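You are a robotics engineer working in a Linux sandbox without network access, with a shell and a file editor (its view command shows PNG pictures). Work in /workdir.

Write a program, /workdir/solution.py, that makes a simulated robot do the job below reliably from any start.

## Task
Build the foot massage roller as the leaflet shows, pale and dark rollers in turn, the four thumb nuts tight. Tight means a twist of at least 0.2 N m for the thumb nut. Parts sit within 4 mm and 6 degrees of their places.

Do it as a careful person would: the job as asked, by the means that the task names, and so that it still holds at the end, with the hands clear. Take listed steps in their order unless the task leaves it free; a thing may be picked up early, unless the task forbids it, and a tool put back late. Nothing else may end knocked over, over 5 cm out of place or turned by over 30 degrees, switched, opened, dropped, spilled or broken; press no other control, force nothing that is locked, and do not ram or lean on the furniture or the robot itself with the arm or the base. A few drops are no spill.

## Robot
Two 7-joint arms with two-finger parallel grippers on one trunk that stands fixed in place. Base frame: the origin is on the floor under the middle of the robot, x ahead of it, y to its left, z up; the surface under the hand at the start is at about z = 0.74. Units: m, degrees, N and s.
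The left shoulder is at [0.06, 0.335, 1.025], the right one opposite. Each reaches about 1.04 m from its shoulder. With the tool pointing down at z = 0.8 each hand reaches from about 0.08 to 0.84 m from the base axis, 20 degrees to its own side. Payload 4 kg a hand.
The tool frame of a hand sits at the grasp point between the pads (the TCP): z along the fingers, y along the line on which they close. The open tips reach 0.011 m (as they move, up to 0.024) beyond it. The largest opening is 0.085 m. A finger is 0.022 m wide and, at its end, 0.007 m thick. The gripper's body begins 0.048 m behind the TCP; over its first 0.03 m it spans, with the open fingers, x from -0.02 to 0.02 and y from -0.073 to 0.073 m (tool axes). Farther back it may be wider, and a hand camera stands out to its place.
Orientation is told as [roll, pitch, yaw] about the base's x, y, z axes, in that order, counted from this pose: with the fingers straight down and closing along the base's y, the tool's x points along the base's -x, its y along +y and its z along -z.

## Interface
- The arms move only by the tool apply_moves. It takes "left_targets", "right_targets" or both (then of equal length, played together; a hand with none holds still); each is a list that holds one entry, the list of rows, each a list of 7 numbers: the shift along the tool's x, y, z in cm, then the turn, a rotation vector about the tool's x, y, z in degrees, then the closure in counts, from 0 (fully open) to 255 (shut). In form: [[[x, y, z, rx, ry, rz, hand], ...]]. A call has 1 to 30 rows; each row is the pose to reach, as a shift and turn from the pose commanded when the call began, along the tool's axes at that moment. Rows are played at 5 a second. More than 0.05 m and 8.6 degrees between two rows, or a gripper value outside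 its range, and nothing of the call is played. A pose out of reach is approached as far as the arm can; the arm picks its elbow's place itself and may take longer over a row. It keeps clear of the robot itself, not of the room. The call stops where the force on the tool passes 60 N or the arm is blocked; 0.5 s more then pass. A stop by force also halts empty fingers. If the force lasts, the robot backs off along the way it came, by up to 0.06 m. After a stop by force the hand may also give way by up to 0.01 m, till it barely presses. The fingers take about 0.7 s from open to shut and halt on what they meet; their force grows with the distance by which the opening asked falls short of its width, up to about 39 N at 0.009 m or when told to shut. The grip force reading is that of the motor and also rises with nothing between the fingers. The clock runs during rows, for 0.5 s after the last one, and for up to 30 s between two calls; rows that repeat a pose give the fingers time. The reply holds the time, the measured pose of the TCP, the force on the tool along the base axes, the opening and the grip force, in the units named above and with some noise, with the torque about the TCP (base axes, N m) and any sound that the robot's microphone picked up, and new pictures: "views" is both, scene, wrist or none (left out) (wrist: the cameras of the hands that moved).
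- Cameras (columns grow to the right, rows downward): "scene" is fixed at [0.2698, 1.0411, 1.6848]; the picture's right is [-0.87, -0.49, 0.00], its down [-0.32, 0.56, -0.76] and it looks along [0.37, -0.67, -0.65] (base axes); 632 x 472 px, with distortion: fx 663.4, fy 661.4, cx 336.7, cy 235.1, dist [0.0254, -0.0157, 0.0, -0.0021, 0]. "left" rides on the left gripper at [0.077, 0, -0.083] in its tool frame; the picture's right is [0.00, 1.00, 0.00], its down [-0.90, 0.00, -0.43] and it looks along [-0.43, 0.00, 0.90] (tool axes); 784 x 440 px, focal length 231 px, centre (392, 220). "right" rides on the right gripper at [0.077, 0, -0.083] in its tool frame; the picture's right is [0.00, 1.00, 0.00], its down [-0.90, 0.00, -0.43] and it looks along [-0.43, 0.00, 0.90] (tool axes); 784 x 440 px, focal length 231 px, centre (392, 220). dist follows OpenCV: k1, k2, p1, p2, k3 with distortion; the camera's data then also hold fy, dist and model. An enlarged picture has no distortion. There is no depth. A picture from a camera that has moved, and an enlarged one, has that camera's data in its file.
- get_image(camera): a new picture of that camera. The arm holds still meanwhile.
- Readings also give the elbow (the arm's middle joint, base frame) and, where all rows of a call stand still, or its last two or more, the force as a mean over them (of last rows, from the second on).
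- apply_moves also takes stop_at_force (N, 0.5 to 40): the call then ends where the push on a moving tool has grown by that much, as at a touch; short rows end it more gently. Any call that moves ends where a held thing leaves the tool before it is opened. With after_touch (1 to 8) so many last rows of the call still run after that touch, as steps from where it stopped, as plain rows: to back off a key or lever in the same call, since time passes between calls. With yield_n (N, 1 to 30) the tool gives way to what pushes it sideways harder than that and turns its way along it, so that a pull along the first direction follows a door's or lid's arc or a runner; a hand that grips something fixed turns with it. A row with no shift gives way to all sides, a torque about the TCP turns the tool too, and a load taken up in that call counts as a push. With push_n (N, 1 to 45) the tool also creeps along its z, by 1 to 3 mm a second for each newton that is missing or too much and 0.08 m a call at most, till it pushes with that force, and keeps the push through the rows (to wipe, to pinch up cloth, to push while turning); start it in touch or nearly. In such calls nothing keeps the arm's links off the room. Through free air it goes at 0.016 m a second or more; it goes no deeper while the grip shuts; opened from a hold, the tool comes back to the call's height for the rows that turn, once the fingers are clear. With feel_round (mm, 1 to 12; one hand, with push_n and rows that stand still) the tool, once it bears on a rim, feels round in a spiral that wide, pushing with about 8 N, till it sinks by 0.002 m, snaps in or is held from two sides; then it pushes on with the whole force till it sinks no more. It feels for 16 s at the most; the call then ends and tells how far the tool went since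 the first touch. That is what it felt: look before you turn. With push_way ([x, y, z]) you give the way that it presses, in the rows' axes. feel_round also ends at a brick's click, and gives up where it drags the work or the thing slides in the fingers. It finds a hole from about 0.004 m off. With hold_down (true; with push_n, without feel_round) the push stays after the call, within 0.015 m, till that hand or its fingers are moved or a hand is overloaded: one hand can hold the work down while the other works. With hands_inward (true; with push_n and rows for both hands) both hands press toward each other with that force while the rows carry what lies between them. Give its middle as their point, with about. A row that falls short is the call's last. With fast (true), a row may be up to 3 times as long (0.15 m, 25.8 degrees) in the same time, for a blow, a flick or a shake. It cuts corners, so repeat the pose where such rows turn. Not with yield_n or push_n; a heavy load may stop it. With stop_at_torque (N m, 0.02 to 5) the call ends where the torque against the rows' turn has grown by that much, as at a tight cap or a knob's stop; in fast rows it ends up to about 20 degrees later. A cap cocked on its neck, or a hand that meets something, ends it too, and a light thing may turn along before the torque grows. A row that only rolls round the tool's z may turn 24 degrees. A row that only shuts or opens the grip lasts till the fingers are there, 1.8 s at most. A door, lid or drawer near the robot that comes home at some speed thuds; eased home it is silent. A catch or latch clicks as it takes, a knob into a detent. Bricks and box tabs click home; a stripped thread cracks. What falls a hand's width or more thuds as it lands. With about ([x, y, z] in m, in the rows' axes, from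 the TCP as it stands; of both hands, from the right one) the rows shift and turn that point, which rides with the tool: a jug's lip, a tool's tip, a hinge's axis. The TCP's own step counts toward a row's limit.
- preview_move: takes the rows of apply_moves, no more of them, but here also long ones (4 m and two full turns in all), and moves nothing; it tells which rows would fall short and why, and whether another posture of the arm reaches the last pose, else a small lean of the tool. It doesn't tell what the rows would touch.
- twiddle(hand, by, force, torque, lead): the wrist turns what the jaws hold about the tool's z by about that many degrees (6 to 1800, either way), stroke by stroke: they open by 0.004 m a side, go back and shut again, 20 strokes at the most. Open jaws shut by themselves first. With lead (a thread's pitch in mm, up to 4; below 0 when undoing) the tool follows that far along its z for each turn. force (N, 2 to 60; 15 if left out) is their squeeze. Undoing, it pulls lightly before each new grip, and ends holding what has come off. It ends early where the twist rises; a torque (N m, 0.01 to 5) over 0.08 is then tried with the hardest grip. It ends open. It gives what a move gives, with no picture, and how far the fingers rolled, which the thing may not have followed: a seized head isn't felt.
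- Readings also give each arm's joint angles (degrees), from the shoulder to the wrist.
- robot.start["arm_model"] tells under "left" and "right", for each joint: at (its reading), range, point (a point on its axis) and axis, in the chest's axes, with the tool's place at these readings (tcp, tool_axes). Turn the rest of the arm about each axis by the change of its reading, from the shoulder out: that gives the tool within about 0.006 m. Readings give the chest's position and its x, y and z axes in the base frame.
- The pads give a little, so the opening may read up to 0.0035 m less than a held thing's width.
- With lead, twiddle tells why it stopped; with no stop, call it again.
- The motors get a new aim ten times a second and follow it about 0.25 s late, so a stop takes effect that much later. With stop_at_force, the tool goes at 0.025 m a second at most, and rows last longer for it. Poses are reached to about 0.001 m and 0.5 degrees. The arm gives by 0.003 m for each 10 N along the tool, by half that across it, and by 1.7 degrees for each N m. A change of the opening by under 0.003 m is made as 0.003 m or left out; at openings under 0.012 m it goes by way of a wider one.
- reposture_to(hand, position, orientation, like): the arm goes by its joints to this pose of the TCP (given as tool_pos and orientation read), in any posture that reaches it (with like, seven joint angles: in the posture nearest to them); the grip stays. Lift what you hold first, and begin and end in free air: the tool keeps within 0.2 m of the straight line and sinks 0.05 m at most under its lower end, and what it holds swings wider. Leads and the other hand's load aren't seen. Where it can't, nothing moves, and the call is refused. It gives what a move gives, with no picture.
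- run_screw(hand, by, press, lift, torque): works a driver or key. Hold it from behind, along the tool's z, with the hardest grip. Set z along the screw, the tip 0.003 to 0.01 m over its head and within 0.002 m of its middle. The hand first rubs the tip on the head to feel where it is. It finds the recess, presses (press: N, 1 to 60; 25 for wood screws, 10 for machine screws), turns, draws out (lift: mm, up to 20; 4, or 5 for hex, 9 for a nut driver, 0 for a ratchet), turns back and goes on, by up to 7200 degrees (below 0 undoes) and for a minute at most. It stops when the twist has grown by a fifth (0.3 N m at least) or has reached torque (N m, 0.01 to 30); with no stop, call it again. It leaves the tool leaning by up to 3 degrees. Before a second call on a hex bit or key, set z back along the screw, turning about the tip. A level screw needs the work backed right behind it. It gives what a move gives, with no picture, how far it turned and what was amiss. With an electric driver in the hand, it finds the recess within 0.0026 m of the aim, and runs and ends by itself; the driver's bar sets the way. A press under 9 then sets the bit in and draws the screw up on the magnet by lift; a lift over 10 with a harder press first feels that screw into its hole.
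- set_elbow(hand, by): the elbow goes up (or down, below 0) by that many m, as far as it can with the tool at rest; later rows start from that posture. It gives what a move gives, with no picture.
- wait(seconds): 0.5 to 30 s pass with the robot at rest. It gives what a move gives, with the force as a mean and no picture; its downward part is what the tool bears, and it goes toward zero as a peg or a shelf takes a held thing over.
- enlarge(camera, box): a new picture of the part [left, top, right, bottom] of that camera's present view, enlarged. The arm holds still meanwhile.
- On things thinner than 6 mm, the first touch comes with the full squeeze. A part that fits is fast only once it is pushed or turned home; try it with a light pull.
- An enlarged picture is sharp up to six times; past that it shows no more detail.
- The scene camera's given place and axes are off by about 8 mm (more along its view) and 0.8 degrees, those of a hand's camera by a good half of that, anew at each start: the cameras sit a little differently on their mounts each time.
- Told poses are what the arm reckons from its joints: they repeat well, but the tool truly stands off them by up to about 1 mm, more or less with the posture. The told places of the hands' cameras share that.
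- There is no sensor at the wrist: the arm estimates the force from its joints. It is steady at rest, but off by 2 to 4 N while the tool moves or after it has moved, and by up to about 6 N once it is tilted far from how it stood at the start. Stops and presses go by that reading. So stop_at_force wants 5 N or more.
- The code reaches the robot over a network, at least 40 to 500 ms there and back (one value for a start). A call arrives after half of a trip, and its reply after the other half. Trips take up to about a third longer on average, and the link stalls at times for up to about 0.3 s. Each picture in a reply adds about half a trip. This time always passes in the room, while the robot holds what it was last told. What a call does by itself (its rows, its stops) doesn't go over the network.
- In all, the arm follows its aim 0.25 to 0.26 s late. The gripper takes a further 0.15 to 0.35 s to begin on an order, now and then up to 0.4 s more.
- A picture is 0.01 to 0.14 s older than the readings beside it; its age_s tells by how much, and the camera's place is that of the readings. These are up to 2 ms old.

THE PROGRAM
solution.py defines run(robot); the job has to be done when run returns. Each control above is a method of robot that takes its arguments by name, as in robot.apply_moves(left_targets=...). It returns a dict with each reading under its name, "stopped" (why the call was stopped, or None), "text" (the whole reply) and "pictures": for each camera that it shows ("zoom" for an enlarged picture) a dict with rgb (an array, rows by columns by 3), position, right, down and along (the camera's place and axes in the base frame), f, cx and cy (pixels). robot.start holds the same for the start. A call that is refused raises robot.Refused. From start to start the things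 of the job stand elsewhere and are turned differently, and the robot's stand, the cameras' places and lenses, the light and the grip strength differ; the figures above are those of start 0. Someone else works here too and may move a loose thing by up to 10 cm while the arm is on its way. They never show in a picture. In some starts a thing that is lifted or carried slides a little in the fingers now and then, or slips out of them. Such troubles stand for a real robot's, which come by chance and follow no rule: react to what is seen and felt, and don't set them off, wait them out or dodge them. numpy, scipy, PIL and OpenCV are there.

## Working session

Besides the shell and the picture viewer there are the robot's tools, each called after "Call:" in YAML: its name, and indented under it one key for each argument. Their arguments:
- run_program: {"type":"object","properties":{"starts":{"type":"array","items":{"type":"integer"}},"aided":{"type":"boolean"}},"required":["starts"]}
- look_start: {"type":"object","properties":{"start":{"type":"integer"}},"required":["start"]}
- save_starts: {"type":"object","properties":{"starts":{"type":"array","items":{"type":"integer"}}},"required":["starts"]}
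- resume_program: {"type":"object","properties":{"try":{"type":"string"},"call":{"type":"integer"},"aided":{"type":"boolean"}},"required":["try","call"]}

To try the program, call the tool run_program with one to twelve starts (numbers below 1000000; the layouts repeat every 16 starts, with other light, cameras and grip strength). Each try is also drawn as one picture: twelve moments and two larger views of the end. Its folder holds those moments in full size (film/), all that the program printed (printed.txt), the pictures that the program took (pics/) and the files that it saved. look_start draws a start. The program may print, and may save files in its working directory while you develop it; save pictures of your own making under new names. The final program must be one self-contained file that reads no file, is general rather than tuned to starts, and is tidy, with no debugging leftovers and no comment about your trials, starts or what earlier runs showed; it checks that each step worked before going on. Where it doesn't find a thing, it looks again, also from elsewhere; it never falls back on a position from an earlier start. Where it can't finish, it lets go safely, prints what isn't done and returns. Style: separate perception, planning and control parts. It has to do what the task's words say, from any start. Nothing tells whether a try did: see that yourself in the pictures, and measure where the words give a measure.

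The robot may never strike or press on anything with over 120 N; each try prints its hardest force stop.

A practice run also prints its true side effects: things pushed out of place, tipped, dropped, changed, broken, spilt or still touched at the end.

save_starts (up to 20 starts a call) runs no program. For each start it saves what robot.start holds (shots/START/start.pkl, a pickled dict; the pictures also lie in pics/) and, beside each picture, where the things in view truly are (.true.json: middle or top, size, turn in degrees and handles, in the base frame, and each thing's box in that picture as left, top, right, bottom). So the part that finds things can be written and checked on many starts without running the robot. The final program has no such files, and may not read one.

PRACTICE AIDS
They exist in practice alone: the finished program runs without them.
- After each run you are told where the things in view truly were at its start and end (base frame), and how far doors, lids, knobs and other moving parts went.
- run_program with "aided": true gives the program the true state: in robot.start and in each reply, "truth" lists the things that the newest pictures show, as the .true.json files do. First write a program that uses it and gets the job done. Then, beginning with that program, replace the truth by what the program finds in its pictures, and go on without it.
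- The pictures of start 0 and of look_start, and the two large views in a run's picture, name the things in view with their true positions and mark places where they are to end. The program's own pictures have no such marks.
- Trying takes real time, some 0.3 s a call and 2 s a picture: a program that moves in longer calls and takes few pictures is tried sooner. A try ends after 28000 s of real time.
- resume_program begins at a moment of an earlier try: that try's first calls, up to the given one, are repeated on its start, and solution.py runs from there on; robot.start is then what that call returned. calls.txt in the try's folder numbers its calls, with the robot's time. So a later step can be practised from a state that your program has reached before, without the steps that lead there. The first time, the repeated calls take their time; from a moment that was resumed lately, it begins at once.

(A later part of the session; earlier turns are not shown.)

```bash
cd /workdir && cat src/c_plan.py
```

```text
# --------------------------------------------------------------------------------------
# Planning
# --------------------------------------------------------------------------------------

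LEFT, RIGHT = 1, -1
SHOULDER = np.array([0.06, 0.335, 1.025])
UPPER_ARM, FOREARM, WRIST_TO_TCP = 0.421, 0.314, 0.3095
WRIST_REACH, LEAST_BEND = 0.722, 11.0
CAMERA_PLACE = np.array([0.077, 0.0, -0.083])
FINGERS_DOWN = np.diag([-1.0, 1.0, -1.0])
TRAVEL = 0.865
LOOK_DOWN = 25.0
LEAST_YAW, MOST_YAW = 40.0, 240.0
SQUARE = -90.0
NUT_TIPPING, BAR_TIPPING = 68.0, 55.0


class Setback(Exception):
    """A step did not go as planned; place tells where to look."""

    def __init__(self, what, place=None):
        super().__init__(what)
        self.place = place


@dataclass(frozen=True, eq=False)
class Pose:
    """A pose of a TCP. The fingers lean by the pitch towards 'ahead', the side that bears the camera, and by the roll sideways."""

    point: np.ndarray
    yaw: float
    pitch: float
    roll: float = 0.0

    @property
    def angles(self):
        return np.array([self.yaw, self.pitch, self.roll])

    @property
    def axes(self):
        return Rotation.from_euler("ZXY", [self.yaw, self.roll, self.pitch], degrees=True).as_matrix() @ FINGERS_DOWN

    def shifted(self, by):
        return replace(self, point=self.point + by)

    def at_height(self, z):
        return self.shifted((z - self.point[2]) * UP)

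    def towards(self, other, share):
        return Pose(self.point + share * (other.point - self.point), *self.angles + share * (other.angles - self.angles))

    def wrist(self, side):
        """Where the wrist is, as seen from the shoulder."""
        return self.point - WRIST_TO_TCP * self.axes[:, 2] - SHOULDER * [1, side, 1]

    def bend(self, side):
        """By how much the hand is bent down from the forearm. Near 0 the wrist may flip over."""
        wrist = self.wrist(side)
        span, fingers = np.linalg.norm(wrist), self.axes[:, 2]
        slope = np.arccos((span ** 2 + FOREARM ** 2 - UPPER_ARM ** 2) / (2 * span * FOREARM)) - np.arcsin(wrist[2] / span)
        return np.degrees(np.arctan2(-fingers[2], fingers[:2] @ unit(wrist[:2])) - slope)

    def within_reach(self, side):
        raised = self.at_height(TRAVEL)
        return (max(np.linalg.norm(pose.wrist(side)) for pose in (self, raised)) < WRIST_REACH
                and raised.bend(side) > LEAST_BEND)


def shoulder_span(points, side):
    """How far points lie from a shoulder as seen from above."""
    return np.linalg.norm((points - SHOULDER * [1, side, 1])[..., :2], axis=-1)


def ahead(yaw):
    return -spin(yaw)[:, 0]


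def pose_of(point, axes, near_yaw):
    """The pose with such axes; a slight roll is dropped."""
    yaw, roll, pitch = Rotation.from_matrix(axes @ FINGERS_DOWN).as_euler("ZXY", degrees=True)
    return Pose(point, near_yaw + wrap(yaw - near_yaw), pitch, roll if abs(roll) > 1.5 else 0.0)


def home_pose(side):
    return Pose(np.array([0.48, 0.45 * side, 1.0]), 140.0 * side, 10.0)


def viewpoint(x, y, height, yaw, pitch=LOOK_DOWN):
    """The pose that puts a hand's camera so high over a point of the table."""
    pose = Pose(np.array([x, y, TABLE + height]), yaw, pitch)
    return pose.shifted(-pose.axes @ CAMERA_PLACE)


def survey_poses(side, sweep):
    """A row of views over one half of the table; each sweep looks from elsewhere."""
    x, height, first = ((0.70, 0.32, 0.47), (0.61, 0.28, 0.54), (0.77, 0.30, 0.42))[sweep]
    return [viewpoint(x, side * y, height, 180 * side) for y in np.linspace(first, 0.04, 4)]


def calibration_poses(side, base):
    """Views of the base with the hand turned and leant in many ways."""
    x, y, _ = base.centre
    poses = [viewpoint(x + dx, y + side * dy, height, side * yaw, pitch) for yaw, pitch, dx, dy, height in (
        (180, 25, -0.10, 0.06, 0.24), (135, 25, -0.12, 0.10, 0.24), (90, 25, -0.08, 0.12, 0.24),
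        (100, 0, -0.12, 0.20, 0.22), (50, 0, -0.19, 0.16, 0.22), (5, 0, -0.22, 0.10, 0.22))]
    return [pose for pose in poses if pose.within_reach(side)]


@dataclass(frozen=True)
class Grip:
    """How a kind of part is held: the hand's pitch, the fingers' height over its foot, the TCP's offset along it."""

    pitch: float
    rise: float
    offset: float


GRIPS = {
    "bar": Grip(LOOK_DOWN, 0.006, 0.0),
    "rail": Grip(LOOK_DOWN, 0.002, 0.022),
    "pale": Grip(LOOK_DOWN, 0.007, -0.005),
    "dark": Grip(LOOK_DOWN, 0.007, -0.005),
    "nut": Grip(0.0, 0.003, 0.0),
}
TIPPING_GRIPS = {
    ("nut", ON_SIDE): Grip(0.0, 0.003, 0.005),
    ("nut", ON_HEAD): Grip(-15.0, 0.002, 0.003),
    ("bar", ON_SIDE): Grip(0.0, 0.015, 0.0),
    ("bar", ON_HEAD): Grip(0.0, 0.022, 0.0),
}


@dataclass(frozen=True)
class Grasp:
    """One way to take a part."""

    side: int
    grip: Grip
    yaw: float
    pitch: float
    shift: float = 0.0
    spare: float = 0.014

    def width(self, part):
        """How wide a part is between the fingers; a nut on its side may be taken by its faces."""
        return 2 * part.half[1 if abs(part.axes[:, 0] @ ahead(self.yaw)) > 0.7 or part.round else 0]

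    def opening(self, part):
        return self.width(part) + self.spare

    def pose(self, part):
        grip = self.grip
        along = grip.offset + self.shift - 0.0003 * (self.pitch - grip.pitch)
        yaw = self.yaw if part.round else self.yaw + wrap(part.yaw - self.yaw, 90)
        way = ahead(yaw) if part.kind == "nut" else np.sign(part.axes[:, 0] @ ahead(yaw)) * part.axes[:, 0]
        lean = np.radians(self.pitch)
        height = grip.rise - part.half[2] + 0.024 * np.cos(lean) + 0.011 * np.sin(lean)
        return Pose(part.centre + along * way + height * UP, yaw, self.pitch)


@dataclass(frozen=True)
class Seat:
    """A place on the base for one part, with the hand that fills it and that hand's yaw when the base is square."""

    name: str
    kind: str
    x: float
    y: float
    z: float
    side: int
    yaw: float

    def hand_yaw(self, base):
        return self.side * self.yaw + base.yaw - SQUARE

    def part_on(self, base):
        x, y, _ = base.to_world([self.x, self.y, 0.0])
        return Part(self.kind, np.array([x, y, self.z]), spin(self.hand_yaw(base) + 180))

    def has_seated(self, part, base):
        """Whether a part lies all the way down in this seat."""
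        wanted = self.part_on(base)
        return (part.kind == self.kind and np.linalg.norm(part.centre - wanted.centre) < 0.0035
                and abs(part.top - wanted.top) < 0.004 and (self.kind == "nut" or abs(wrap(part.yaw - wanted.yaw, 180)) < 4))

    def has_taken(self, part, base):
        """Whether a part is seated here, or is a nut that is on this stud at any height."""
        return self.has_seated(part, base) or (
            part.kind == self.kind == "nut" and self.part_on(base).distance(part.centre) < -0.005)

    def hand_pose(self, base):
        grip = GRIPS[self.kind]
        return Grasp(self.side, grip, self.hand_yaw(base), grip.pitch).pose(self.part_on(base))


ROWS = (("far", STUD_Y), ("near", -STUD_Y))
SEATS = (
    *(Seat(f"{row} bar", "bar", 0.0, y, 0.773, LEFT, 90) for row, y in ROWS),
    *(Seat(f"pale roller in notch {i + 1}", "pale", NOTCHES[i], 0.0, 0.782, RIGHT, 180) for i in (0, 2, 4)),
    *(Seat(f"dark roller in notch {i + 1}", "dark", NOTCHES[i], 0.0, 0.782, RIGHT, 180) for i in (1, 3)),
    *(Seat(f"{row} rail", "rail", 0.0, y, 0.794, LEFT, 90) for row, y in ROWS),
    *(Seat(f"{row} {end} nut", "nut", -side * STUD_X, y, 0.807, side, 90)
      for end, side in (("left", LEFT), ("right", RIGHT)) for row, y in ROWS),
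)


def studs_on(base):
    return [Part("stud", base.to_world([x, y, STUD_TIP - HALF["stud"][2] - base.centre[2]]), base.axes)
            for x, y in product((-STUD_X, STUD_X), (-STUD_Y, STUD_Y))]


def seats_within_reach(base):
    return abs(base.yaw - SQUARE) < 12 and all(seat.hand_pose(base).within_reach(seat.side) for seat in SEATS)


def drawing_pose(base, side):
    """The pose in which a hand pinches the near stud on its side."""
    x, y, _ = base.to_world([-side * STUD_X, -STUD_Y, 0.0])
    return Pose(np.array([x, y, STUD_TIP - 0.010]), 180 * side + base.yaw - SQUARE, LOOK_DOWN)


def base_path(base, goal, count=8):
    return [lying("base", *place) for place in np.linspace(
        (*base.centre[:2], base.yaw), (*goal.centre[:2], goal.yaw), count)]


@cache
def hand_cloud(opening):
    """Points all over the gripper, the wrist behind it and its camera, in tool axes."""
    wrist = np.array([[sx * 0.046, sy * 0.046, z] for z in (-0.10, -0.26) for sx, sy in product((-1, 1), repeat=2)])
    camera = np.array([[x, y, z] for z in (-0.065, -0.11) for x, y in product((0.04, 0.095), (-0.05, 0.05))])
    shares = np.linspace(0, 1, 5)[:, None, None]
    faces = [block[:4] + shares * (block[4:] - block[:4]) for block in [*gripper_blocks(opening), wrist, camera]]
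    return np.vstack([(face + np.roll(face, step, 1)) / 2 for face in faces for step in (0, 1, 2)]).reshape(-1, 3)


def clearance(pose, opening, obstacles):
    """How far the hand stays from the obstacles when it comes straight down to a pose."""
    cloud = hand_cloud(opening) @ pose.axes.T + pose.point
    return min(np.maximum(thing.distance(cloud), cloud[:, 2] - thing.top).min() for thing in obstacles)


def grasp_for(part, side, obstacles, proper):
    """The best way for a hand to take a part, or None.

    A proper grasp is one from which the part can be seated, or tipped towards upright.
    """
    grip = TIPPING_GRIPS[part.kind, part.posture] if proper and part.posture != UPRIGHT else GRIPS[part.kind]
    if part.round:
        yaws = np.arange(45.0, 226.0, 15.0)
    else:
        period = (360 if proper else 90) if part.kind == "nut" else 180
        yaws = [yaw for yaw in np.arange((side * part.yaw + 180) % period, MOST_YAW, period) if yaw >= LEAST_YAW]
    pitches = (grip.pitch,) if proper else (0.0, LOOK_DOWN, 40.0)
    shifts = (0.0, -0.025, 0.025, -0.075, 0.075, -0.11) if part.kind in BEAMS and not proper else (0.0,)
    obstacles = [thing for thing in obstacles if thing is not part]
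    best, best_merit = None, -np.inf
    for yaw, pitch, shift, spare in product(yaws, pitches, shifts, (0.014, 0.008)):
        grasp = Grasp(side, grip, side * yaw, pitch, shift, spare)
        pose = grasp.pose(part)
        if not pose.within_reach(side):
            continue
        room = clearance(pose, grasp.opening(part), obstacles)
        merit = min(room, 0.008) + 0.6 * spare - 0.03 * abs(shift) - 1e-4 * abs(pitch - grip.pitch) - 1e-5 * abs(yaw - 120)
        if room > 0.001 and merit > best_merit:
            best, best_merit = grasp, merit
    return best


def nut_tipping_pose(spot, side):
    """About the pose in which a hand lays a nut down on a spot, tipped by a quarter."""
    return Pose(np.array([*spot.centre[:2], TABLE + 0.02]), 90.0 * side, NUT_TIPPING)


def bar_tipping_spot(base, posture, shift=0.0):
    """A bar on the middle of the base's board, where there is room to tip it towards the robot."""
    x, y, _ = base.to_world([0.0, 0.005 - shift, 0.0])
    return lying("bar", x, y, base.yaw, base.top - TABLE, posture)


def bar_tipping_pose(pose, bar):
    """The pose of a hand that holds a lying bar, once it has tipped it beyond its balance on one edge."""
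    edge_point = bar.to_world(-bar.half * [0, 1, 1])
    turn = Rotation.from_rotvec(BAR_TIPPING * bar.axes[:, 0], degrees=True).as_matrix()
    return pose_of(edge_point + turn @ (pose.point - edge_point), turn @ pose.axes, pose.yaw)


class Scene:
    """What is known of the table: the base, the seats filled, the loose parts and the open ground."""

    MIDDLE, EXTENT, CELL = np.array([0.72, 0.03]), np.array([0.26, 0.62]), 0.005

    def __init__(self):
        self.base, self.filled, self.loose, self.cradles, self.room = None, [], [], [], None

    def built(self):
        return [self.base] + [seat.part_on(self.base) for seat in self.filled] if self.base else []

    def things(self):
        return self.built() + self.loose + self.cradles

    def obstacles(self):
        return self.things() + studs_on(self.base)

    def missing(self):
        """The kinds of which not all parts are accounted for."""
        kinds = [thing.kind for thing in self.things()]
        return [kind for kind, count in KIT.items() if kinds.count(kind) < count]

    def part_in(self, seat):
        return next((part for part in self.loose if seat.has_taken(part, self.base)), None)

    def find_base(self, views, middle, radius):
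        """Follows the base, with all that is built on it, to where the views show it."""
        if self.base and track(self.base, nearest(views, self.base), self.things(), search=0.010):
            return
        yaw = self.base.yaw if self.base else SQUARE
        for guess in candidates("base", views, middle, radius, look="assembly" if self.filled else None):
            base = lying("base", *guess.centre[:2], yaw + wrap(guess.yaw - yaw, 180))
            if track(base, nearest(views, base), [seat.part_on(base) for seat in self.filled], search=0.010):
                self.base = base
                return

    def review(self, views, parts):
        """Forgets those of the parts that the views do not show any more, and refines the places of the others."""
        for part in parts:
            if part.kind == "nut" and part.foot < TABLE + 0.005:
                tell_nut_posture(part, nearest(views, part), self.things())
            doubt = LYING if part.top < TABLE + 0.037 and part.tilt < 1 else ANYHOW
            if not track(part, nearest(views, part), self.things(), doubt):
                self.loose.remove(part)

    def take_stock(self, views, middle, radius):
        """Adds the missing parts that the views show within a radius, if they lie on the ground as far as it is known."""
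        for kind in self.missing():
            for part in discover(kind, views, middle, radius, self.things):
                if self.room is None or self.ground_at(part.rim()).max() > 0.01:
                    self.loose.append(part)
                if kind not in self.missing():
                    break

    def map_ground(self, views):
        """Notes the rest under the rollers, and how far each place lies from the table's edges and strange things."""
        if not self.cradles:
            self.cradles = [lying("cradle", *part.centre[:2], part.yaw) for part in self.loose
                            if part.kind in ROLLERS and part.foot > TABLE + CRADLE_LIFT / 2]
        grid = floor_plan(self.MIDDLE, self.EXTENT, self.CELL, TABLE)
        ground = bare_table(views, grid)
        for thing in self.things():
            ground |= thing.distance(grid) < 0.015
        ground = cv2.morphologyEx(ground.astype(np.uint8), cv2.MORPH_CLOSE, np.ones((5, 5)))
        self.room = self.CELL * cv2.distanceTransform(np.pad(ground, 1), cv2.DIST_L2, 5)[1:-1, 1:-1]

    def ground_at(self, points):
        """How far points lie from the edges of the open ground."""
        cells = np.rint((points[..., :2] - self.MIDDLE + self.EXTENT) / self.CELL).astype(int)
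        return self.room[tuple(np.clip(cells, 0, np.array(self.room.shape) - 1).T)]

    def ground_under(self, part):
        return self.ground_at(part.rim()).min()

    def base_goal(self):
        """The nearest place for the base with all seats in reach and with room on the way there."""
        fixed = [thing for thing in self.loose + self.cradles if thing.kind != "nut"]

        def cost(goal):
            way = min(step.spacing(thing) for step in base_path(self.base, goal, 4)[1:] for thing in fixed) if fixed else 1
            there = min([goal.spacing(thing) for thing in fixed] + [self.ground_under(goal)])
            return (np.linalg.norm(goal.centre - self.base.centre) - 2 * goal.centre[0]
                    + 20 * max(0.008 - way, 0) + 3 * max(0.03 - there, 0))

        goals = [lying("base", x, y, SQUARE) for x, y in product((0.64, 0.65, 0.66), np.arange(-0.08, 0.1, 0.01))]
        return min((goal for goal in goals if seats_within_reach(replace(goal, centre=goal.centre + 0.004 * X))), key=cost)

    def nut_in_the_way(self, goal):
        """The nearest nut that the base would meet on its way, or that could not be taken from beside it."""
        nuts = [part for part in self.loose if part.kind == "nut"
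                and (goal.spacing(part) < 0.015 or min(step.spacing(part) for step in base_path(self.base, goal)[1:]) < 0.008)]
        return min(nuts, key=lambda nut: nut.centre[0], default=None)

    def free_spots(self, part, side, kept_free, giver):
        """Yields places on the table, nearest first, where one hand can lay a part, each with another's proper grasp there.

        A nut that is not upright needs room to be tipped, and to roll.
        """
        others = [thing for thing in self.obstacles() if thing is not part] + list(kept_free)
        grid = floor_plan(self.MIDDLE, self.EXTENT, 0.01, TABLE).reshape(-1, 3)
        to_tip = part.kind == "nut" and part.posture != UPRIGHT
        room = 0.055 if to_tip else 0.02
        reach = WRIST_REACH + WRIST_TO_TCP * np.sin(np.radians(GRIPS[part.kind].pitch))
        grid = grid[(np.min([thing.distance(grid) for thing in others], 0) > part.half[1] + room) & (self.ground_at(grid) > room)
                    & (np.maximum(shoulder_span(grid, side), shoulder_span(grid, giver)) < reach)]
        for x, y, _ in grid[np.argsort(np.linalg.norm(grid - part.centre, axis=1))]:
            spot = lying(part.kind, x, y, 0.0, posture=part.posture)
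            turn = nut_tipping_pose(spot, side)
            if (self.ground_under(spot) > room - 0.002 and min(spot.spacing(thing) for thing in others) > 0.02
                    and (not to_tip or (turn.within_reach(side) and clearance(turn, 0.04, others) > 0.01))
                    and (grasp := grasp_for(spot, side, others, True))):
                yield spot, grasp

    def way_inboard(self, nut, side):
        """Places by which a nut gets from the table's edge to beside an end of the base, with no need to go high."""
        if self.ground_under(nut) > 0.08:
            return []
        along, across, _ = self.base.to_local(nut.centre)
        end = -side * max(-side * along, HALF["base"][0] + 0.05)
        return [lying("nut", *self.base.to_world([end, y, 0.0])[:2], nut.yaw) for y in (across, -0.025)]

    def carrying_height(self, start, end, load):
        """The least height of the TCP at which the hand and its load (in tool axes) pass over all between two poses."""
        underside = load.rim() - load.half[2] * load.axes[:, 2]
        cloud = np.vstack([hand_cloud(0.03), underside, load.centre])
        poses = [start.towards(end, share) for share in np.linspace(0, 1, 40)]
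        swept = np.vstack([cloud @ pose.axes.T + pose.point * [1, 1, 0] for pose in poses])
        tops = [thing.top - swept[thing.distance(swept) < 0.008, 2].min(initial=1.0) for thing in self.obstacles()]
        return max(tops + [TABLE - swept[:, 2].min()]) + (0.012 if load.kind == "nut" else 0.020)
```

```bash
cd /workdir && cat src/d_control.py src/z_dev.py; cat tmp/resume.py; cat tmp/force_turn.py; cat tmp/ed.py
```

```text
# --------------------------------------------------------------------------------------
# Control
# --------------------------------------------------------------------------------------

READY_JOINTS = [-9, 30, -17, 80, 8, 71, 85]
OPENINGS = ((0.0, 0.0089, 0.0184, 0.0312, 0.0451, 0.0583, 0.0725, 0.0852), (255, 230, 200, 160, 120, 80, 40, 0))
WIDE, SHUT = 0.085, 0.0
ROW_SHIFT, ROW_TURN, MOST_ROWS = 0.04, 7.0, 24


class Arm:
    """One arm with its gripper, its camera and the part that it holds."""

    def __init__(self, robot, side):
        self.robot, self.side, self.name = robot, side, "left" if side == LEFT else "right"
        self.camera, self.opening = Camera(), WIDE
        self.held, self.held_width = None, 0.0
        self.read(robot.start)
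        self.camera_place = (robot.start["pictures"][self.name]["position"] - self.pose.point) @ self.axes

    def read(self, reply):
        """Takes over a reply's readings. The last joint tells how far round the hand is wound."""
        point, angles, self.joints, self.gap = (
            reply[f"{self.name}_{name}"] for name in ("tool_pos", "orientation", "joint angles", "finger_gap"))
        self.axes = Rotation.from_euler("xyz", angles, degrees=True).as_matrix() @ FINGERS_DOWN
        self.pose = pose_of(np.array(point), self.axes, self.side * (160 - self.joints[6]))
        self.reply, self.stopped = reply, reply.get("stopped")

    def rows(self, poses):
        """Rows for poses, told from the present one."""
        closure = int(round(np.interp(self.opening, *OPENINGS)))
        return [[[*map(float, 100 * (pose.point - self.pose.point) @ self.axes),
                  *map(float, Rotation.from_matrix(self.axes.T @ pose.axes).as_rotvec(degrees=True)), closure]
                 for pose in poses]]

    def play(self, poses, look=False, **options):
        """Runs through poses in one call."""
        self.read(self.robot.apply_moves(
            **{f"{self.name}_targets": self.rows(poses)}, views="wrist" if look else "none", **options))
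        if self.held and self.gap < self.held_width - 0.004:
            kind, self.held = self.held.kind, None
            raise Setback(f"the {kind} part slipped out", self.pose.point)
        if self.stopped and not options:
            raise Setback(f"the {self.name} arm stopped: {self.stopped}", self.pose.point)

    def way_to(self, pose, shift=ROW_SHIFT):
        turn = np.linalg.norm(pose.angles - self.pose.angles)
        count = int(max(np.linalg.norm(pose.point - self.pose.point) / shift, turn / ROW_TURN)) + 1
        return [self.pose.towards(pose, (index + 1) / count) for index in range(count)]

    def move(self, pose, look=False, shift=ROW_SHIFT):
        """Goes straight to a pose through free air."""
        while len(way := self.way_to(pose, shift)) > MOST_ROWS:
            self.play(way[:MOST_ROWS])
        self.play(way + way[-1:] * look, look)
        if np.linalg.norm(pose.point - self.pose.point) > 0.01 or abs(wrap(pose.yaw - self.pose.yaw)) > 5:
            raise Setback(f"the {self.name} arm fell short", pose.point)

    def rise(self):
        """Comes up to the height of travel, and out of a posture in which the wrist has flipped over."""
        if abs(self.joints[4]) > 90 or self.joints[5] < -5:
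            self.get_ready()
        elif self.pose.point[2] < TRAVEL - 0.003:
            self.move(self.pose.at_height(TRAVEL))

    def travel(self, pose, look=False):
        """Goes to a pose at or above the height of travel, rising first."""
        self.rise()
        self.move(pose, look)

    def look_from(self, pose):
        self.travel(pose, look=True)
        return self.view()

    def descend(self, pose, force, look=False):
        """Goes slowly to a pose, and tells whether it met something before."""
        for _ in range(3):
            height = self.pose.point[2]
            self.play(self.way_to(pose, 0.004)[-30:], look, stop_at_force=force)
            if not self.stopped or self.pose.point[2] > height - 0.001:
                break
        return bool(self.stopped)

    def settle(self, pose, look=False):
        """Takes out what is left between the hand and a pose close by."""
        for _ in range(3):
            if np.linalg.norm((pose.point - self.pose.point)[:2]) < 0.00035 and abs(pose.yaw - self.pose.yaw) < 0.15:
                break
            self.play([self.pose.towards(pose, 0.7)])
        if look:
            self.play([self.pose], look)

    def work_in(self, pose, force, radius, sway):
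        """Presses straight down while it goes to and fro through a pose, each time another way, and sways about the upright."""
        strokes = [replace(pose.shifted(radius * np.sin(9 * np.pi * share) * spin(200 * share)[:, 0]),
                           yaw=pose.yaw + sway * np.sin(4 * np.pi * share)) for share in np.linspace(0, 1, 28)[1:]]
        self.play(strokes + [pose] * 3, push_n=force, push_way=[*map(float, -UP @ self.axes)])

    def set_fingers(self, opening, look=False):
        self.opening = opening
        self.play([self.pose] * 3, look)

    def let_go(self, spare):
        self.held = None
        self.set_fingers(self.held_width + spare)

    def run_down(self, by, torque, pitch):
        """Turns a nut on by strokes, as far as one call takes it or until it bears the torque."""
        self.held = None
        self.read(self.robot.twiddle(hand=self.name, by=by, force=15, torque=torque, lead=pitch))
        self.opening = max(self.gap, 0.038)

    def wring(self):
        """Turns a nut on with the hardest grip, and tells whether it stood so fast that its knurls forced the fingers apart.

        That takes more twist than counts as tight, and is told more surely than the torque.
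        """
        self.set_fingers(SHUT)
        if abs(self.gap - 2 * HALF["nut"][0]) > 0.003:
            raise Setback("the fingers have lost the nut", self.pose.point)
        gaps = []
        for _ in range(12):
            self.play([replace(self.pose, yaw=self.pose.yaw - 5)] * 2)
            gaps.append(self.gap)
        self.set_fingers(0.038)
        return (gaps - np.minimum.accumulate(gaps)).max() > 0.0003

    def get_ready(self):
        """Brings the arm into the posture that all moves start from."""
        home = home_pose(self.side)
        self.play(self.way_to(self.pose.at_height(max(self.pose.point[2], home.point[2]))))
        with suppress(self.robot.Refused):
            self.read(self.robot.reposture_to(hand=self.name, position=[0.5, 0.38 * self.side, home.point[2]],
                                              orientation=[0, 0, 90 * self.side], like=READY_JOINTS))
        self.move(home)

    def go_home(self):
        home = home_pose(self.side)
        if np.linalg.norm(home.point - self.pose.point) > 0.02:
            self.travel(home)

    def view(self):
        """The picture that came with the last move."""
        gripper = [block @ self.axes.T + self.pose.point for block in gripper_blocks(self.gap)]
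        return View(self.camera, self.reply["pictures"][self.name], self.pose.point + self.axes @ self.camera_place, gripper)

    @property
    def load(self):
        """The held part as it lies in the room."""
        return replace(self.held, centre=self.pose.point + self.axes @ self.held.centre, axes=self.axes @ self.held.axes)

    @load.setter
    def load(self, part):
        self.held = replace(part, centre=(part.centre - self.pose.point) @ self.axes, axes=self.axes.T @ part.axes)

    def pose_to_put(self, target, yaw, lift=0.0):
        """The pose with about that yaw in which the held part lies on a target, or so high above it."""
        if target.kind == "nut":
            pose = Pose(target.centre, yaw, round(self.pose.pitch / 5) * 5 if target.posture == self.held.posture else NUT_TIPPING)
        else:
            yaw += wrap(target.yaw - yaw, 180)
            pose = pose_of(target.centre, spin(yaw + 180 * (self.held.axes[0, 0] > 0)) @ self.held.axes.T, yaw)
        return pose.shifted(lift * UP - pose.axes @ self.held.centre)


def move_together(arms, ways, **options):
    """Plays a list of poses with each arm, side by side."""
    targets = {f"{arm.name}_targets": arm.rows(way) for arm, way in zip(arms, ways)}
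    reply = arms[0].robot.apply_moves(**targets, views="none", **options)
    for arm in arms:
        arm.read(reply)
    if reply["stopped"]:
        raise Setback(f"the arms stopped: {reply['stopped']}")


# ---- development logging (not part of the final program)
import pickle, time, traceback, sys
np.set_printoptions(precision=1, suppress=True, linewidth=170)
NAME={'roller base':'base','notched bar':'bar','top rail':'rail','ribbed roller':'pale','studded roller':'dark','thumb nut':'nut'}
LOG=[]; REC=[]; NOW={'clock':0,'truth':[], 'n':0}
def dlog(*a):
    LOG.append(f"#{NOW['n']} t{NOW['clock']:.0f} "+' '.join(str(x) for x in a))
def pack(r):
    r=dict(r); r['pictures']={k:{**p,'rgb':cv2.imencode('.png',p['rgb'])[1]} for k,p in (r.get('pictures') or {}).items()}; return r
class Spy:
    def __init__(s,robot): s.r=robot; s.start=robot.start; s.Refused=robot.Refused; s.live=type(robot).__name__!='Fake'; REC.append(('start',{},pack(robot.start)))
    def __getattr__(s,name):
        def call(**k):
            try: r=getattr(s.r,name)(**k)
            except s.Refused as e: REC.append((name,k,str(e))); dlog('REFUSED',name,e); raise
            NOW['n']+=1; NOW['clock']=r.get('clock',NOW['clock'])
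            if r.get('pictures') and 'truth' in r: NOW['truth']=r['truth']
            if s.live: REC.append((name,k,pack(r)))
            o={a:b for a,b in k.items() if 'targets' not in a and a not in('views','push_way')}
            if (o and name!='reposture_to') or r.get('stopped'):
                h='left' if ('left_targets' in k or k.get('hand')=='left') else 'right'
                extra=[l for l in r['text'].split('\n') if any(w in l for w in('rolled','strokes','sound','felt','since the first'))]
                dlog('   ',name[:7],o,'z',r[h+'_tool_pos'][2],'F',r[h+'_wrist_force'],'gap',r[h+'_finger_gap'],(r.get('stopped') or '')[:60],*extra)
            return r
        return call
def true_of(p):
    T=[t for t in NOW['truth'] if NAME.get(t['name'])==p.kind]
    if not T: return ''
    t=min(T,key=lambda t:np.linalg.norm(t['centre']-p.centre)); d=(p.centre-t['centre'])*1000
    if p.kind=='base': d[2]=0
    return f"err{d} dyaw {0 if p.kind=='nut' else wrap(p.yaw-t['yaw']+(90 if p.kind in ROLLERS else 0),180):.1f} truetilt {t['tilt']}"
_track=track
def track(part,views,others,doubt=LYING,search=0.006):
    was=replace(part); ok=_track(part,views,others,doubt,search); who=sys._getframe(1).f_code.co_name
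    if who=='confirm': who=sys._getframe(2).f_code.co_name
    oth=[o for o in others if o is not part]; q=part
    if not ok: q=replace(part); fit([q],views,oth,doubt,search)
    if ok or who!='discover': dlog(' ',who,part.kind,'ok' if ok else 'FAIL',(q.centre*1000),f'tilt {q.tilt:.1f} sup {support(q,views,oth):.2f} moved',was.to_local(q.centre)*1000,f'px {picture_shift(was,q,views[0]):.1f}',true_of(q))
    return ok
def _wrap(cls,name,after=None):
    f=getattr(cls,name)
    def g(self,*a,**k):
        if not after: dlog(name,*[getattr(x,'name',None) or (f'{x.kind}{x.centre*1000} {x.yaw:.0f}' if isinstance(x,Part) else x if isinstance(x,(Grasp,Setback)) else '') for x in a])
        r=f(self,*a,**k)
        if after: dlog('  ',name,after(self,r,*a))
        return r
    setattr(cls,name,g)
for n in ('fill','pick','put_down','tip_bar','recover','draw_base','survey'): _wrap(Job,n)
_wrap(Arm,'settle',lambda s,r,p,*a:f'{(s.pose.point-p.point)*1000} {s.pose.yaw-p.yaw:.2f}')
_wrap(Job,'set_nut',lambda s,r,arm,t,y:f'held {arm.held.centre*1000} foot {arm.load.foot:.4f}')
_wring=Arm.wring
def wring(s):
    n=len(REC); r=_wring(s); dlog('   wring',r,' '.join(f"{x[2][s.name+'_finger_gap']*1000:.1f}" for x in REC[n:]),'T',f"{np.mean([x[2][s.name+'_torque'][2] for x in REC[n+1:-1]] or [0]):.2f}",'grip',max([x[2][s.name+'_gripper_force'] for x in REC[n:]],default=0)); return r
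Arm.wring=wring
_tell=tell_nut_posture
def tell_nut_posture(nut,views,others):
    was=nut.posture; _tell(nut,views,others)
    if was or nut.posture: dlog('   posture',was,'->',nut.posture,nut.centre*1000,f'{nut.yaw:.0f}',true_of(nut))
_run=run
def run(robot):
    t=time.process_time()
    try: _run(Spy(robot))
    except BaseException: traceback.print_exc(file=sys.stdout)
    print(f"clock {NOW['clock']:.0f} calls {NOW['n']} cpu {time.process_time()-t:.0f}")
    if type(robot).__name__!='Fake':
        open('log.txt','w').write('\n'.join(LOG)+'\n'); pickle.dump(REC,open('rec.pkl','wb'))
"""resume.py run call : appends to solution.py the job's state at that call (a 'fill' or 'recover' line of log.txt)"""
import sys,base64,zlib; sys.path.insert(0,'/workdir')
from replay import *
import os
run,N=sys.argv[1],int(sys.argv[2]); f=f'/workdir/{run}/snap{N}.txt'
if not os.path.exists(f):
    G={'__name__':'sol'}; exec(open(f'/workdir/{run}/solution.py').read(),G); snap={}
    def hook(name):
        f0=getattr(G['Job'],name)
        def g(self,*a):
            if G['NOW']['n']==N and not snap:
                s=self.scene; P=lambda p:p and dict(vars(p))
                snap.update(base=P(s.base),filled=[x.name for x in s.filled],loose=[P(p) for p in s.loose],cradles=[P(p) for p in s.cradles],room=s.room,
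                  arms={k:dict(camera=dict(vars(v.camera)),place=v.camera_place,opening=v.opening,held=P(v.held)) for k,v in self.arms.items()},setback=(str(a[0]),a[0].place) if name=='recover' else None)
                raise Done()
            return f0(self,*a)
        setattr(G['Job'],name,g)
    hook('fill'); hook('recover')
    import io,contextlib
    with contextlib.redirect_stdout(io.StringIO()): G['run'](Fake(f'/workdir/{run}',N))
    assert snap; open(f,'w').write(base64.b64encode(zlib.compress(pickle.dumps(snap))).decode())
open('/workdir/solution.py','a').write(f'''
import base64,zlib
SNAP=pickle.loads(zlib.decompress(base64.b64decode("{open(f).read()}")))
def _arm_init(self,robot,side):
    a=SNAP['arms'][side]; self.robot,self.side,self.name=robot,side,"left" if side==LEFT else "right"
    self.camera=Camera(); vars(self.camera).update(a['camera']); self.held=a['held'] and Part(**a['held']); self.opening=a['opening']; self.held_width=a['held'] and 2*self.held.half[1]; self.camera_place=a['place']; self.read(robot.start)
Arm.__init__=_arm_init; Arm.get_ready=lambda s:None
_survey=Job.survey
def _first(self,*a,**k):
    Job.survey=_survey; self.calibrated=True; s=self.scene; s.base=SNAP['base'] and Part(**SNAP['base']); s.filled=[x for x in SEATS if x.name in SNAP['filled']]
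    s.loose=[Part(**p) for p in SNAP['loose']]; s.cradles=[Part(**p) for p in SNAP['cradles']]; s.room=SNAP['room']
    if SNAP['setback']: self.recover(Setback(*SNAP['setback']))
Job.survey=_first
''')

# test: turn the tumbled nut first, take it, put it back, and stop
class Finished(BaseException): pass
def fetch(self, seat):
    scene=self.scene
    if not hasattr(self,'home_nuts'): self.home_nuts=[p.centre.copy() for p in scene.loose if p.kind=='nut' and p.posture==UPRIGHT]
    for _ in range(6):
        parts=[p for p in scene.loose if p.kind=='nut' and all(np.linalg.norm(p.centre-c)>0.005 for c in self.home_nuts)]
        part=parts[0]
        if part.posture==UPRIGHT and (grasp:=grasp_for(part,seat.side,scene.obstacles(),True)):
            self.pick(part,grasp); raise Finished()
        self.relocate(part,seat.side)
    raise Finished()
Job.fetch=fetch
def sub(f,a,b,n=1):
    f='/workdir/src/'+{'a':'a_kit','b':'b_see','c':'c_plan','d':'d_control','e':'e_job','z':'z_dev'}[f]+'.py'
    s=open(f).read(); assert s.count(a)>=1,(f,a); open(f,'w').write(s.replace(a,b) if n==0 else s.replace(a,b,n))
def cut(f,a,b,new):
    f='/workdir/src/'+{'a':'a_kit','b':'b_see','c':'c_plan','d':'d_control','e':'e_job','z':'z_dev'}[f]+'.py'
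    s=open(f).read(); i=s.index(a); j=s.index(b,i+1) if b else len(s); open(f,'w').write(s[:i]+new+s[j:])
```

```bash
cd /workdir && cat src/e_job.py
```

```text
# --------------------------------------------------------------------------------------
# The job
# --------------------------------------------------------------------------------------

IN_HAND = np.array([0.001, 0.0005, 0.005, 1e-5, 0.05, 0.005])
ATTEMPTS = 7
NUT_TORQUE, NUT_PITCH, NUT_SINK = 0.35, 1.0, 0.0033


class Job:
    """Fills the base's seats in the leaflet's order, checking each and mending what goes wrong."""

    def __init__(self, robot):
        self.robot, self.scene, self.calibrated = robot, Scene(), False
        self.arms = {side: Arm(robot, side) for side in (LEFT, RIGHT)}

    def arm(self, side):
        """The arm of that side, with the other one out of its way."""
        self.arms[-side].go_home()
        return self.arms[side]

    def still_to_do(self):
        return [seat for seat in SEATS if seat not in self.scene.filled]

    # Finding the parts

    def sweep(self, number):
        views = []
        for side in self.arms:
            arm = self.arm(side)
            arm.opening = WIDE
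            seen = [arm.look_from(pose) for pose in survey_poses(side, number)]
            if arm.camera.table is None:
                arm.camera.table = table_colour(seen)
            views += seen
        return views

    def calibrate(self, views):
        """Finds the base, and from views of it the error of both cameras."""
        scene = self.scene
        for guess in candidates("base", views, scene.MIDDLE, scene.EXTENT)[:1]:
            for side in (RIGHT, LEFT):
                arm = self.arm(side)
                own = [view for view in views if view.camera is arm.camera]
                own += [arm.look_from(pose) for pose in calibration_poses(side, guess)]
                fit([guess], own, search=0.016, calibrate=True)
                arm.camera.margin = 0.002
                fit([guess], own, search=0.004, calibrate=True)
                if support(guess, own) < 0.6:
                    arm.camera.error = np.zeros(6)
                    return False
            return True
        return False

    def survey(self):
        """Looks for all parts, sweeping the table from up to three lines of sight."""
        scene, all_views = self.scene, []
        for number in range(3):
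            views = self.sweep(number)
            self.calibrated = self.calibrated or self.calibrate(views)
            if not self.calibrated:
                continue
            scene.find_base(views, scene.MIDDLE, scene.EXTENT)
            scene.review(views, [] if all_views else list(scene.loose))
            scene.take_stock(views, scene.MIDDLE, scene.EXTENT)
            all_views += views
            if scene.base and not scene.missing():
                break
        if not scene.base:
            raise Setback("the base is not to be found")
        scene.map_ground(all_views)

    def look_around(self, place):
        """Checks the parts near a place, and looks for the missing ones there."""
        scene, radius = self.scene, np.array([0.2, 0.2])
        arm = self.arm(LEFT if place[1] > 0 else RIGHT)
        arm.opening = WIDE
        views = [arm.look_from(viewpoint(np.clip(place[0] + dx, 0.56, 0.78), place[1] + dy * arm.side, 0.29, 180 * arm.side))
                 for dx, dy in ((0.0, -0.09), (-0.07, 0.0), (0.03, 0.0), (0.0, 0.09))]
        if scene.base.distance(place) < 0.08:
            scene.find_base(views, scene.base.centre[:2], radius)
        scene.review(views, [part for part in scene.loose if part.distance(place) < 0.12])
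        scene.take_stock(views, place[:2], radius)

    def recover(self, setback):
        """Empties the hands and brings what is known of the table up to date."""
        for arm in self.arms.values():
            self.empty_hand(arm)
        if setback.place is not None:
            self.look_around(setback.place)
        if setback.place is None or self.scene.missing():
            self.survey()

    def empty_hand(self, arm):
        if arm.held:
            arm.rise()
            self.put_down(arm, arm.side)
        elif arm.opening == SHUT:
            arm.set_fingers(arm.gap + 0.010)
        arm.rise()

    # Taking and moving loose parts

    def confirm(self, arm, part, search=0.006):
        """Makes sure from the arm's last picture that a part lies where it was, and refines its place."""
        view, others = arm.view(), self.scene.things()
        if in_sight(part, view, others) and not track(part, [view], others, search=search):
            raise Setback(f"the {part.kind} part is not where it was", part.centre)
        if part.kind == "nut" and part.foot < TABLE + 0.005 and in_sight(part, view, others):
            before = replace(part)
            tell_nut_posture(part, [view], others)
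            if part.posture != before.posture or (not part.round and part.axes[:, 0] @ before.axes[:, 0] < 0.7):
                raise Setback("the nut lies otherwise than it seemed", part.centre)

    def pick(self, part, grasp):
        """Comes down on a part in stages, looking at each, and grips it."""
        arm = self.arm(grasp.side)
        arm.opening = grasp.opening(part)
        arm.travel(grasp.pose(part).at_height(max(TRAVEL, part.top + 0.05)), look=True)
        self.confirm(arm, part)
        arm.move(grasp.pose(part).shifted((2 * part.half[2] + 0.006) * UP), look=True, shift=0.02)
        self.confirm(arm, part)
        if arm.descend(grasp.pose(part), 12, look=True):
            raise Setback(f"the fingers met something at the {part.kind} part", part.centre)
        self.confirm(arm, part, 0.003)
        arm.settle(grasp.pose(part))
        arm.set_fingers(SHUT, look=True)
        if abs(arm.gap - grasp.width(part)) > 0.003:
            raise Setback(f"the fingers did not shut on the {part.kind} part", part.centre)
        forward = ahead(arm.pose.yaw)
        if part.round:
            part.axes = spin(arm.pose.yaw + 180)
        elif part.posture != ON_SIDE and part.axes[:, 0] @ forward < 0:
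            part.axes = part.axes @ spin(180)
        track(part, [arm.view()], self.scene.things(), search=0.002)
        self.scene.loose.remove(part)
        arm.load, arm.held_width = part, grasp.width(part)

    def check_load(self, arm):
        """Sees from the arm's last picture how the held part has slid."""
        load, view = arm.load, arm.view()
        if track(load, [view], (), IN_HAND, 0.005) and picture_shift(arm.load, load, view) > 1.5:
            arm.load = load

    def carry(self, arm, target, yaw, foot):
        """Lifts the held part, and brings it over a target with its foot at some height or more."""
        end = arm.pose_to_put(target, yaw, foot - target.foot)
        height = max(end.point[2], self.scene.carrying_height(arm.pose, end, arm.held))
        arm.move(arm.pose.at_height(max(height, arm.pose.point[2])), shift=0.02)
        arm.move(end.at_height(height), look=True)

    def place_to_lay(self, arm, taker, kept_free):
        """The nearest free spot where an arm can lay its load for a hand, else its own, to take it; and its yaw for that."""
        for side in dict.fromkeys((taker, arm.side)):
            for spot, grasp in self.scene.free_spots(arm.load, side, kept_free, arm.side):
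                if spot.kind == "nut" and spot.posture != UPRIGHT:
                    facing = arm.side * (arm.load.yaw + 180 - arm.pose.yaw)
                    yaws = [90 if LEAST_YAW < (90 + facing) % 360 < MOST_YAW else 230]
                else:
                    yaws = [grasp.yaw * side, 90, 180] if spot.round else [180]
                for yaw in yaws:
                    pose = arm.pose_to_put(spot, arm.side * yaw)
                    if pose.within_reach(arm.side) and clearance(pose, arm.gap + 0.010, self.scene.obstacles()) > 0.001:
                        return spot, arm.side * yaw
        raise Setback("there is no free place on the table")

    def put_down(self, arm, taker, kept_free=(), tipped=False):
        """Lays the held part on the table; a nut may be tipped towards upright by a quarter as well."""
        spot, yaw = self.place_to_lay(arm, taker, kept_free)
        self.carry(arm, spot, yaw, TABLE)
        self.check_load(arm)
        spot = lying(spot.kind, *spot.centre[:2], arm.load.yaw, posture=spot.posture - tipped)
        if tipped:
            arm.move(arm.pose_to_put(spot, yaw, 0.015))
        arm.descend(arm.pose_to_put(spot, yaw, -0.001), 9)
        arm.let_go(0.010)
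        self.scene.loose.append(spot)

    def tip_bar(self, arm):
        """Stands the held bar on one edge on the base's board, and lets it sink onto its next face."""
        base = self.scene.base
        spot = bar_tipping_spot(base, arm.held.posture)
        yaw = arm.side * 180 + (-90 if arm.held.axes[0, 0] > 0 else 90)
        self.carry(arm, spot, yaw, STUD_TIP + 0.01)
        pose = bar_tipping_pose(arm.pose_to_put(spot, yaw), spot)
        arm.move(pose.shifted(0.015 * UP), shift=0.01)
        arm.descend(pose.shifted(-0.001 * UP), 9)
        arm.let_go(0.004)
        arm.move(pose.shifted(0.002 * UP - 0.03 * spot.axes[:, 1]), shift=0.004)
        self.scene.loose.append(bar_tipping_spot(base, spot.posture - 1, spot.half[1] + spot.half[2]))
        arm.rise()

    def relocate(self, part, side, kept_free=()):
        """Moves a part to a free place where a hand can take it, or one step nearer to lying upright."""
        tumbled = part.posture != UPRIGHT
        for proper, mover in product((True, False), (side, -side)):
            if grasp := grasp_for(part, mover, self.scene.obstacles(), proper):
                self.pick(part, grasp)
                if proper and tumbled and part.kind == "bar":
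                    return self.tip_bar(self.arms[mover])
                return self.put_down(self.arms[mover], mover if tumbled else side, kept_free, proper and tumbled)
        raise Setback(f"the {part.kind} part cannot be taken where it lies")

    def fetch(self, seat):
        """Takes a part for a seat: the nearest that lies well, else one that is moved first."""
        scene = self.scene
        goal = seat.part_on(scene.base).centre
        for _ in range(6):
            parts = sorted((part for part in scene.loose if part.kind == seat.kind),
                           key=lambda part: np.linalg.norm(part.centre - goal) - 10 * (part.foot > TABLE + 0.012))
            if not parts:
                break
            for part in parts:
                level = part.posture == UPRIGHT and (part.tilt < 4 or part.kind != "nut")
                if level and (grasp := grasp_for(part, seat.side, scene.obstacles(), True)):
                    return self.pick(part, grasp)
            self.relocate(parts[0], seat.side)
        raise Setback(f"no {seat.kind} part is at hand")

    # Bringing the base within reach

    def draw_base(self, goal):
        """Pinches the two near studs and slides the base to a goal."""
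        base, arms = self.scene.base, list(self.arms.values())
        for height in (TRAVEL, STUD_TIP + 0.032):
            for arm in arms:
                arm.opening = 0.04
                arm.move(drawing_pose(base, arm.side).at_height(height), look=True)
                self.confirm(arm, base)
        for arm in arms:
            if arm.descend(drawing_pose(base, arm.side), 12):
                raise Setback("the fingers met something at a stud", base.centre)
        for arm in arms:
            arm.opening = SHUT
        move_together(arms, [[arm.pose] * 5 for arm in arms])
        if not all(0.003 < arm.gap < 0.009 for arm in arms):
            raise Setback("the fingers did not shut on the studs", base.centre)
        path = base_path(base, goal, 20)
        move_together(arms, [[drawing_pose(step, arm.side) for step in path] for arm in arms])
        self.scene.base = goal
        for arm in arms:
            arm.opening = 0.03
        move_together(arms, [[arm.pose] * 3 for arm in arms])
        for arm in arms:
            arm.move(arm.pose.at_height(TRAVEL + 0.02), look=True)
        self.confirm(arms[-1], goal)

    def bring_base_near(self):
        scene = self.scene
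        if seats_within_reach(scene.base):
            return
        goal = scene.base_goal()
        while nut := scene.nut_in_the_way(goal):
            self.relocate(nut, LEFT if nut.centre[1] > goal.centre[1] else RIGHT, base_path(scene.base, goal))
        for arm in self.arms.values():
            arm.go_home()
        self.draw_base(goal)

    # Filling the seats

    def seated(self, seat, views):
        """The part that the views show in a seat, if it sits well there; else None."""
        part = seat.part_on(self.scene.base)
        others = [thing for thing in self.scene.things() if thing.kind != part.kind or not thing.overlaps(part)]
        return part if track(part, views, others, SEATED, 0.004) and seat.has_seated(part, self.scene.base) else None

    def inspect(self, arm, seat):
        """Views over a seat with the empty hand, from which the base's place is refined."""
        base, outward = self.scene.base, np.sign([seat.x, seat.y, 1.0])
        if seat.kind in BEAMS:
            shifts = [[-0.12, 0.02 * outward[1], 0.0], [-0.08, -0.09 * outward[1], 0.0], [0.0, 0.02 * outward[1], -0.01]]
        elif seat.kind in ROLLERS:
            shifts = [[0.0, -0.11, 0.02], [0.0, 0.0, 0.0]]
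        else:
            shifts = [[0.09 * outward[0], -0.03, 0.0], [0.0, 0.0, -0.01]]
        pose = seat.hand_pose(base).at_height(TRAVEL + 0.01)
        arm.opening = 0.06
        views = [arm.look_from(pose.shifted(base.axes @ shift)) for shift in shifts]
        if not track(base, views, self.scene.things() + [seat.part_on(base)]):
            raise Setback("the base is not where it was", base.centre)
        return views

    def aim(self, arm, seat):
        """Where a seat's part has to go, as the arm that will set it sees it."""
        scene = self.scene
        views = self.inspect(arm, seat)
        target = seat.part_on(scene.base)
        if seat.kind in ROLLERS:
            bars = [self.seated(bar, views) for bar in SEATS if bar.kind == "bar"]
            if all(bars):
                middle = (bars[0].centre + bars[1].centre) / 2
                target.centre = target.centre + (middle - scene.base.centre) * [1, 1, 0]
        return target

    def base_stays(self, arm):
        """Makes sure from the arm's last picture that the base has not moved since it was aimed at."""
        base = replace(self.scene.base)
        others = self.scene.things()[1:] + [arm.load]
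        view = arm.view()
        if in_sight(base, view, others) and not (
                track(base, [view], others, RESTING, 0.003) and np.linalg.norm(base.centre - self.scene.base.centre) < 0.002):
            raise Setback("the base has moved", base.centre)

    def set_beam(self, arm, target, yaw):
        """Threads a bar or rail onto two studs and takes it down to its seat."""
        self.carry(arm, target, yaw, STUD_TIP + 0.02)
        self.base_stays(arm)
        self.check_load(arm)
        over = STUD_TIP + 0.005 - target.foot
        arm.move(arm.pose_to_put(target, yaw, over), look=True, shift=0.01)
        self.check_load(arm)
        arm.settle(arm.pose_to_put(target, yaw, over))
        arm.descend(arm.pose_to_put(target, yaw, -0.003), 9)
        for radius in (0.001, 0.0015, 0.002, 0.003):
            height = arm.load.centre[2] - target.centre[2]
            if height < 0.002 or (height < 0.006 and radius > 0.0015):
                break
            arm.work_in(arm.pose_to_put(target, yaw, height), 6, radius, 0.5)
        if arm.load.centre[2] > target.centre[2] + 0.012:
            raise Setback(f"the {target.kind} does not go down on the studs", target.centre)
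        arm.let_go(0.008)

    def set_roller(self, arm, target, yaw):
        """Lowers a roller between the bars until its axle lies in the notches."""
        self.carry(arm, target, yaw, STUD_TIP + 0.01)
        self.base_stays(arm)
        self.check_load(arm)
        arm.move(arm.pose_to_put(target, yaw, 0.026), shift=0.01)
        arm.settle(arm.pose_to_put(target, yaw, 0.026))
        arm.descend(arm.pose_to_put(target, yaw, -0.003), 7)
        for radius in (0.002, 0.003):
            if arm.load.centre[2] < target.centre[2] + 0.008:
                break
            arm.work_in(arm.pose, 5, radius, 0.0)
        if arm.load.centre[2] > target.centre[2] + 0.012:
            raise Setback("the roller does not go down into its notches", target.centre)
        arm.let_go(0.010)

    def set_nut(self, arm, target, yaw):
        """Puts a nut on its stud's tip, so that it sinks onto the thread."""
        for place in self.scene.way_inboard(arm.load, arm.side):
            if arm.pose_to_put(place, arm.pose.yaw).within_reach(arm.side):
                self.carry(arm, place, arm.pose.yaw, TABLE)
        self.carry(arm, target, yaw, STUD_TIP + 0.025)
        self.base_stays(arm)
        self.check_load(arm)
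        if arm.load.tilt > 4 or arm.held.centre[2] > 0.0235 or np.hypot(*arm.held.centre[:2]) > 0.0015:
            raise Setback("the nut has slid in the fingers", target.centre)
        on_tip = STUD_TIP - target.foot
        arm.move(arm.pose_to_put(target, yaw, on_tip + 0.004), shift=0.01)
        arm.settle(arm.pose_to_put(target, yaw, on_tip + 0.004))
        arm.descend(arm.pose_to_put(target, yaw, on_tip - NUT_SINK - 0.003), 6, look=True)
        self.check_load(arm)
        if arm.load.foot > STUD_TIP - 0.002:
            arm.play([arm.pose] * 2, True, push_n=6, feel_round=3)
            self.check_load(arm)
        if arm.load.foot > STUD_TIP - 0.002:
            raise Setback("the nut does not find its stud", target.centre)

    def bring(self, arm, seat):
        """Fetches a part and sets it into a seat. A nut is left in the fingers."""
        target = self.aim(arm, seat)
        self.fetch(seat)
        set_part = self.set_beam if seat.kind in BEAMS else self.set_roller if seat.kind in ROLLERS else self.set_nut
        set_part(arm, target, seat.hand_yaw(self.scene.base))
        self.scene.loose.append(target)
        return target

    def tighten(self, arm, seat):
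        """Runs a nut down its stud until it stands fast in two hard turns on end."""
        if not arm.held:
            self.inspect(arm, seat)
        pose = seat.hand_pose(self.scene.base).shifted(0.0015 * UP)
        if not arm.held:
            arm.opening = 0.04
            arm.move(pose.at_height(TRAVEL - 0.01))
            if arm.descend(pose, 12):
                raise Setback("the fingers met something at the nut", pose.point)
        for _ in range(7):
            arm.run_down(1080, NUT_TORQUE, NUT_PITCH)
            for _ in range(2):
                arm.move(replace(pose, point=arm.pose.point).at_height(pose.point[2]))
                if not arm.wring():
                    break
            else:
                return
        raise Setback(f"the {seat.name} does not come tight", pose.point)

    def fill(self, seat):
        """Brings a part unless the seat has taken one already, twists a nut tight, and checks the outcome."""
        scene, arm = self.scene, self.arm(seat.side)
        part = scene.part_in(seat)
        seen_seated = part and seat.has_seated(part, scene.base)
        part = part or self.bring(arm, seat)
        if seat.kind == "nut":
            self.tighten(arm, seat)
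        if not seen_seated and not self.seated(seat, self.inspect(arm, seat)):
            raise Setback(f"the {seat.name} does not sit in its place", part.centre)
        scene.loose.remove(part)
        scene.filled.append(seat)

    def build(self):
        for arm in self.arms.values():
            arm.get_ready()
        self.survey()
        setback, failures = None, 0
        while self.still_to_do() and failures < ATTEMPTS:
            try:
                if setback:
                    self.recover(setback)
                self.bring_base_near()
                self.fill(self.still_to_do()[0])
                setback, failures = None, 0
            except (Setback, self.robot.Refused) as trouble:
                setback, failures = trouble if isinstance(trouble, Setback) else Setback(trouble), failures + 1
                print(f"{self.still_to_do()[0].name}: {trouble}")

    def retire(self):
        for arm in self.arms.values():
            for step in (self.empty_hand, Arm.go_home):
                with suppress(Setback, self.robot.Refused):
                    step(arm)


def run(robot):
    job = Job(robot)
    try:
        job.build()
    except (Setback, robot.Refused) as trouble:
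        print(f"Stopped: {trouble}")
    job.retire()
    left_over = [seat.name for seat in job.still_to_do()]
    print(f"Not done: {', '.join(left_over)}." if left_over else "The foot massage roller is built.")
```

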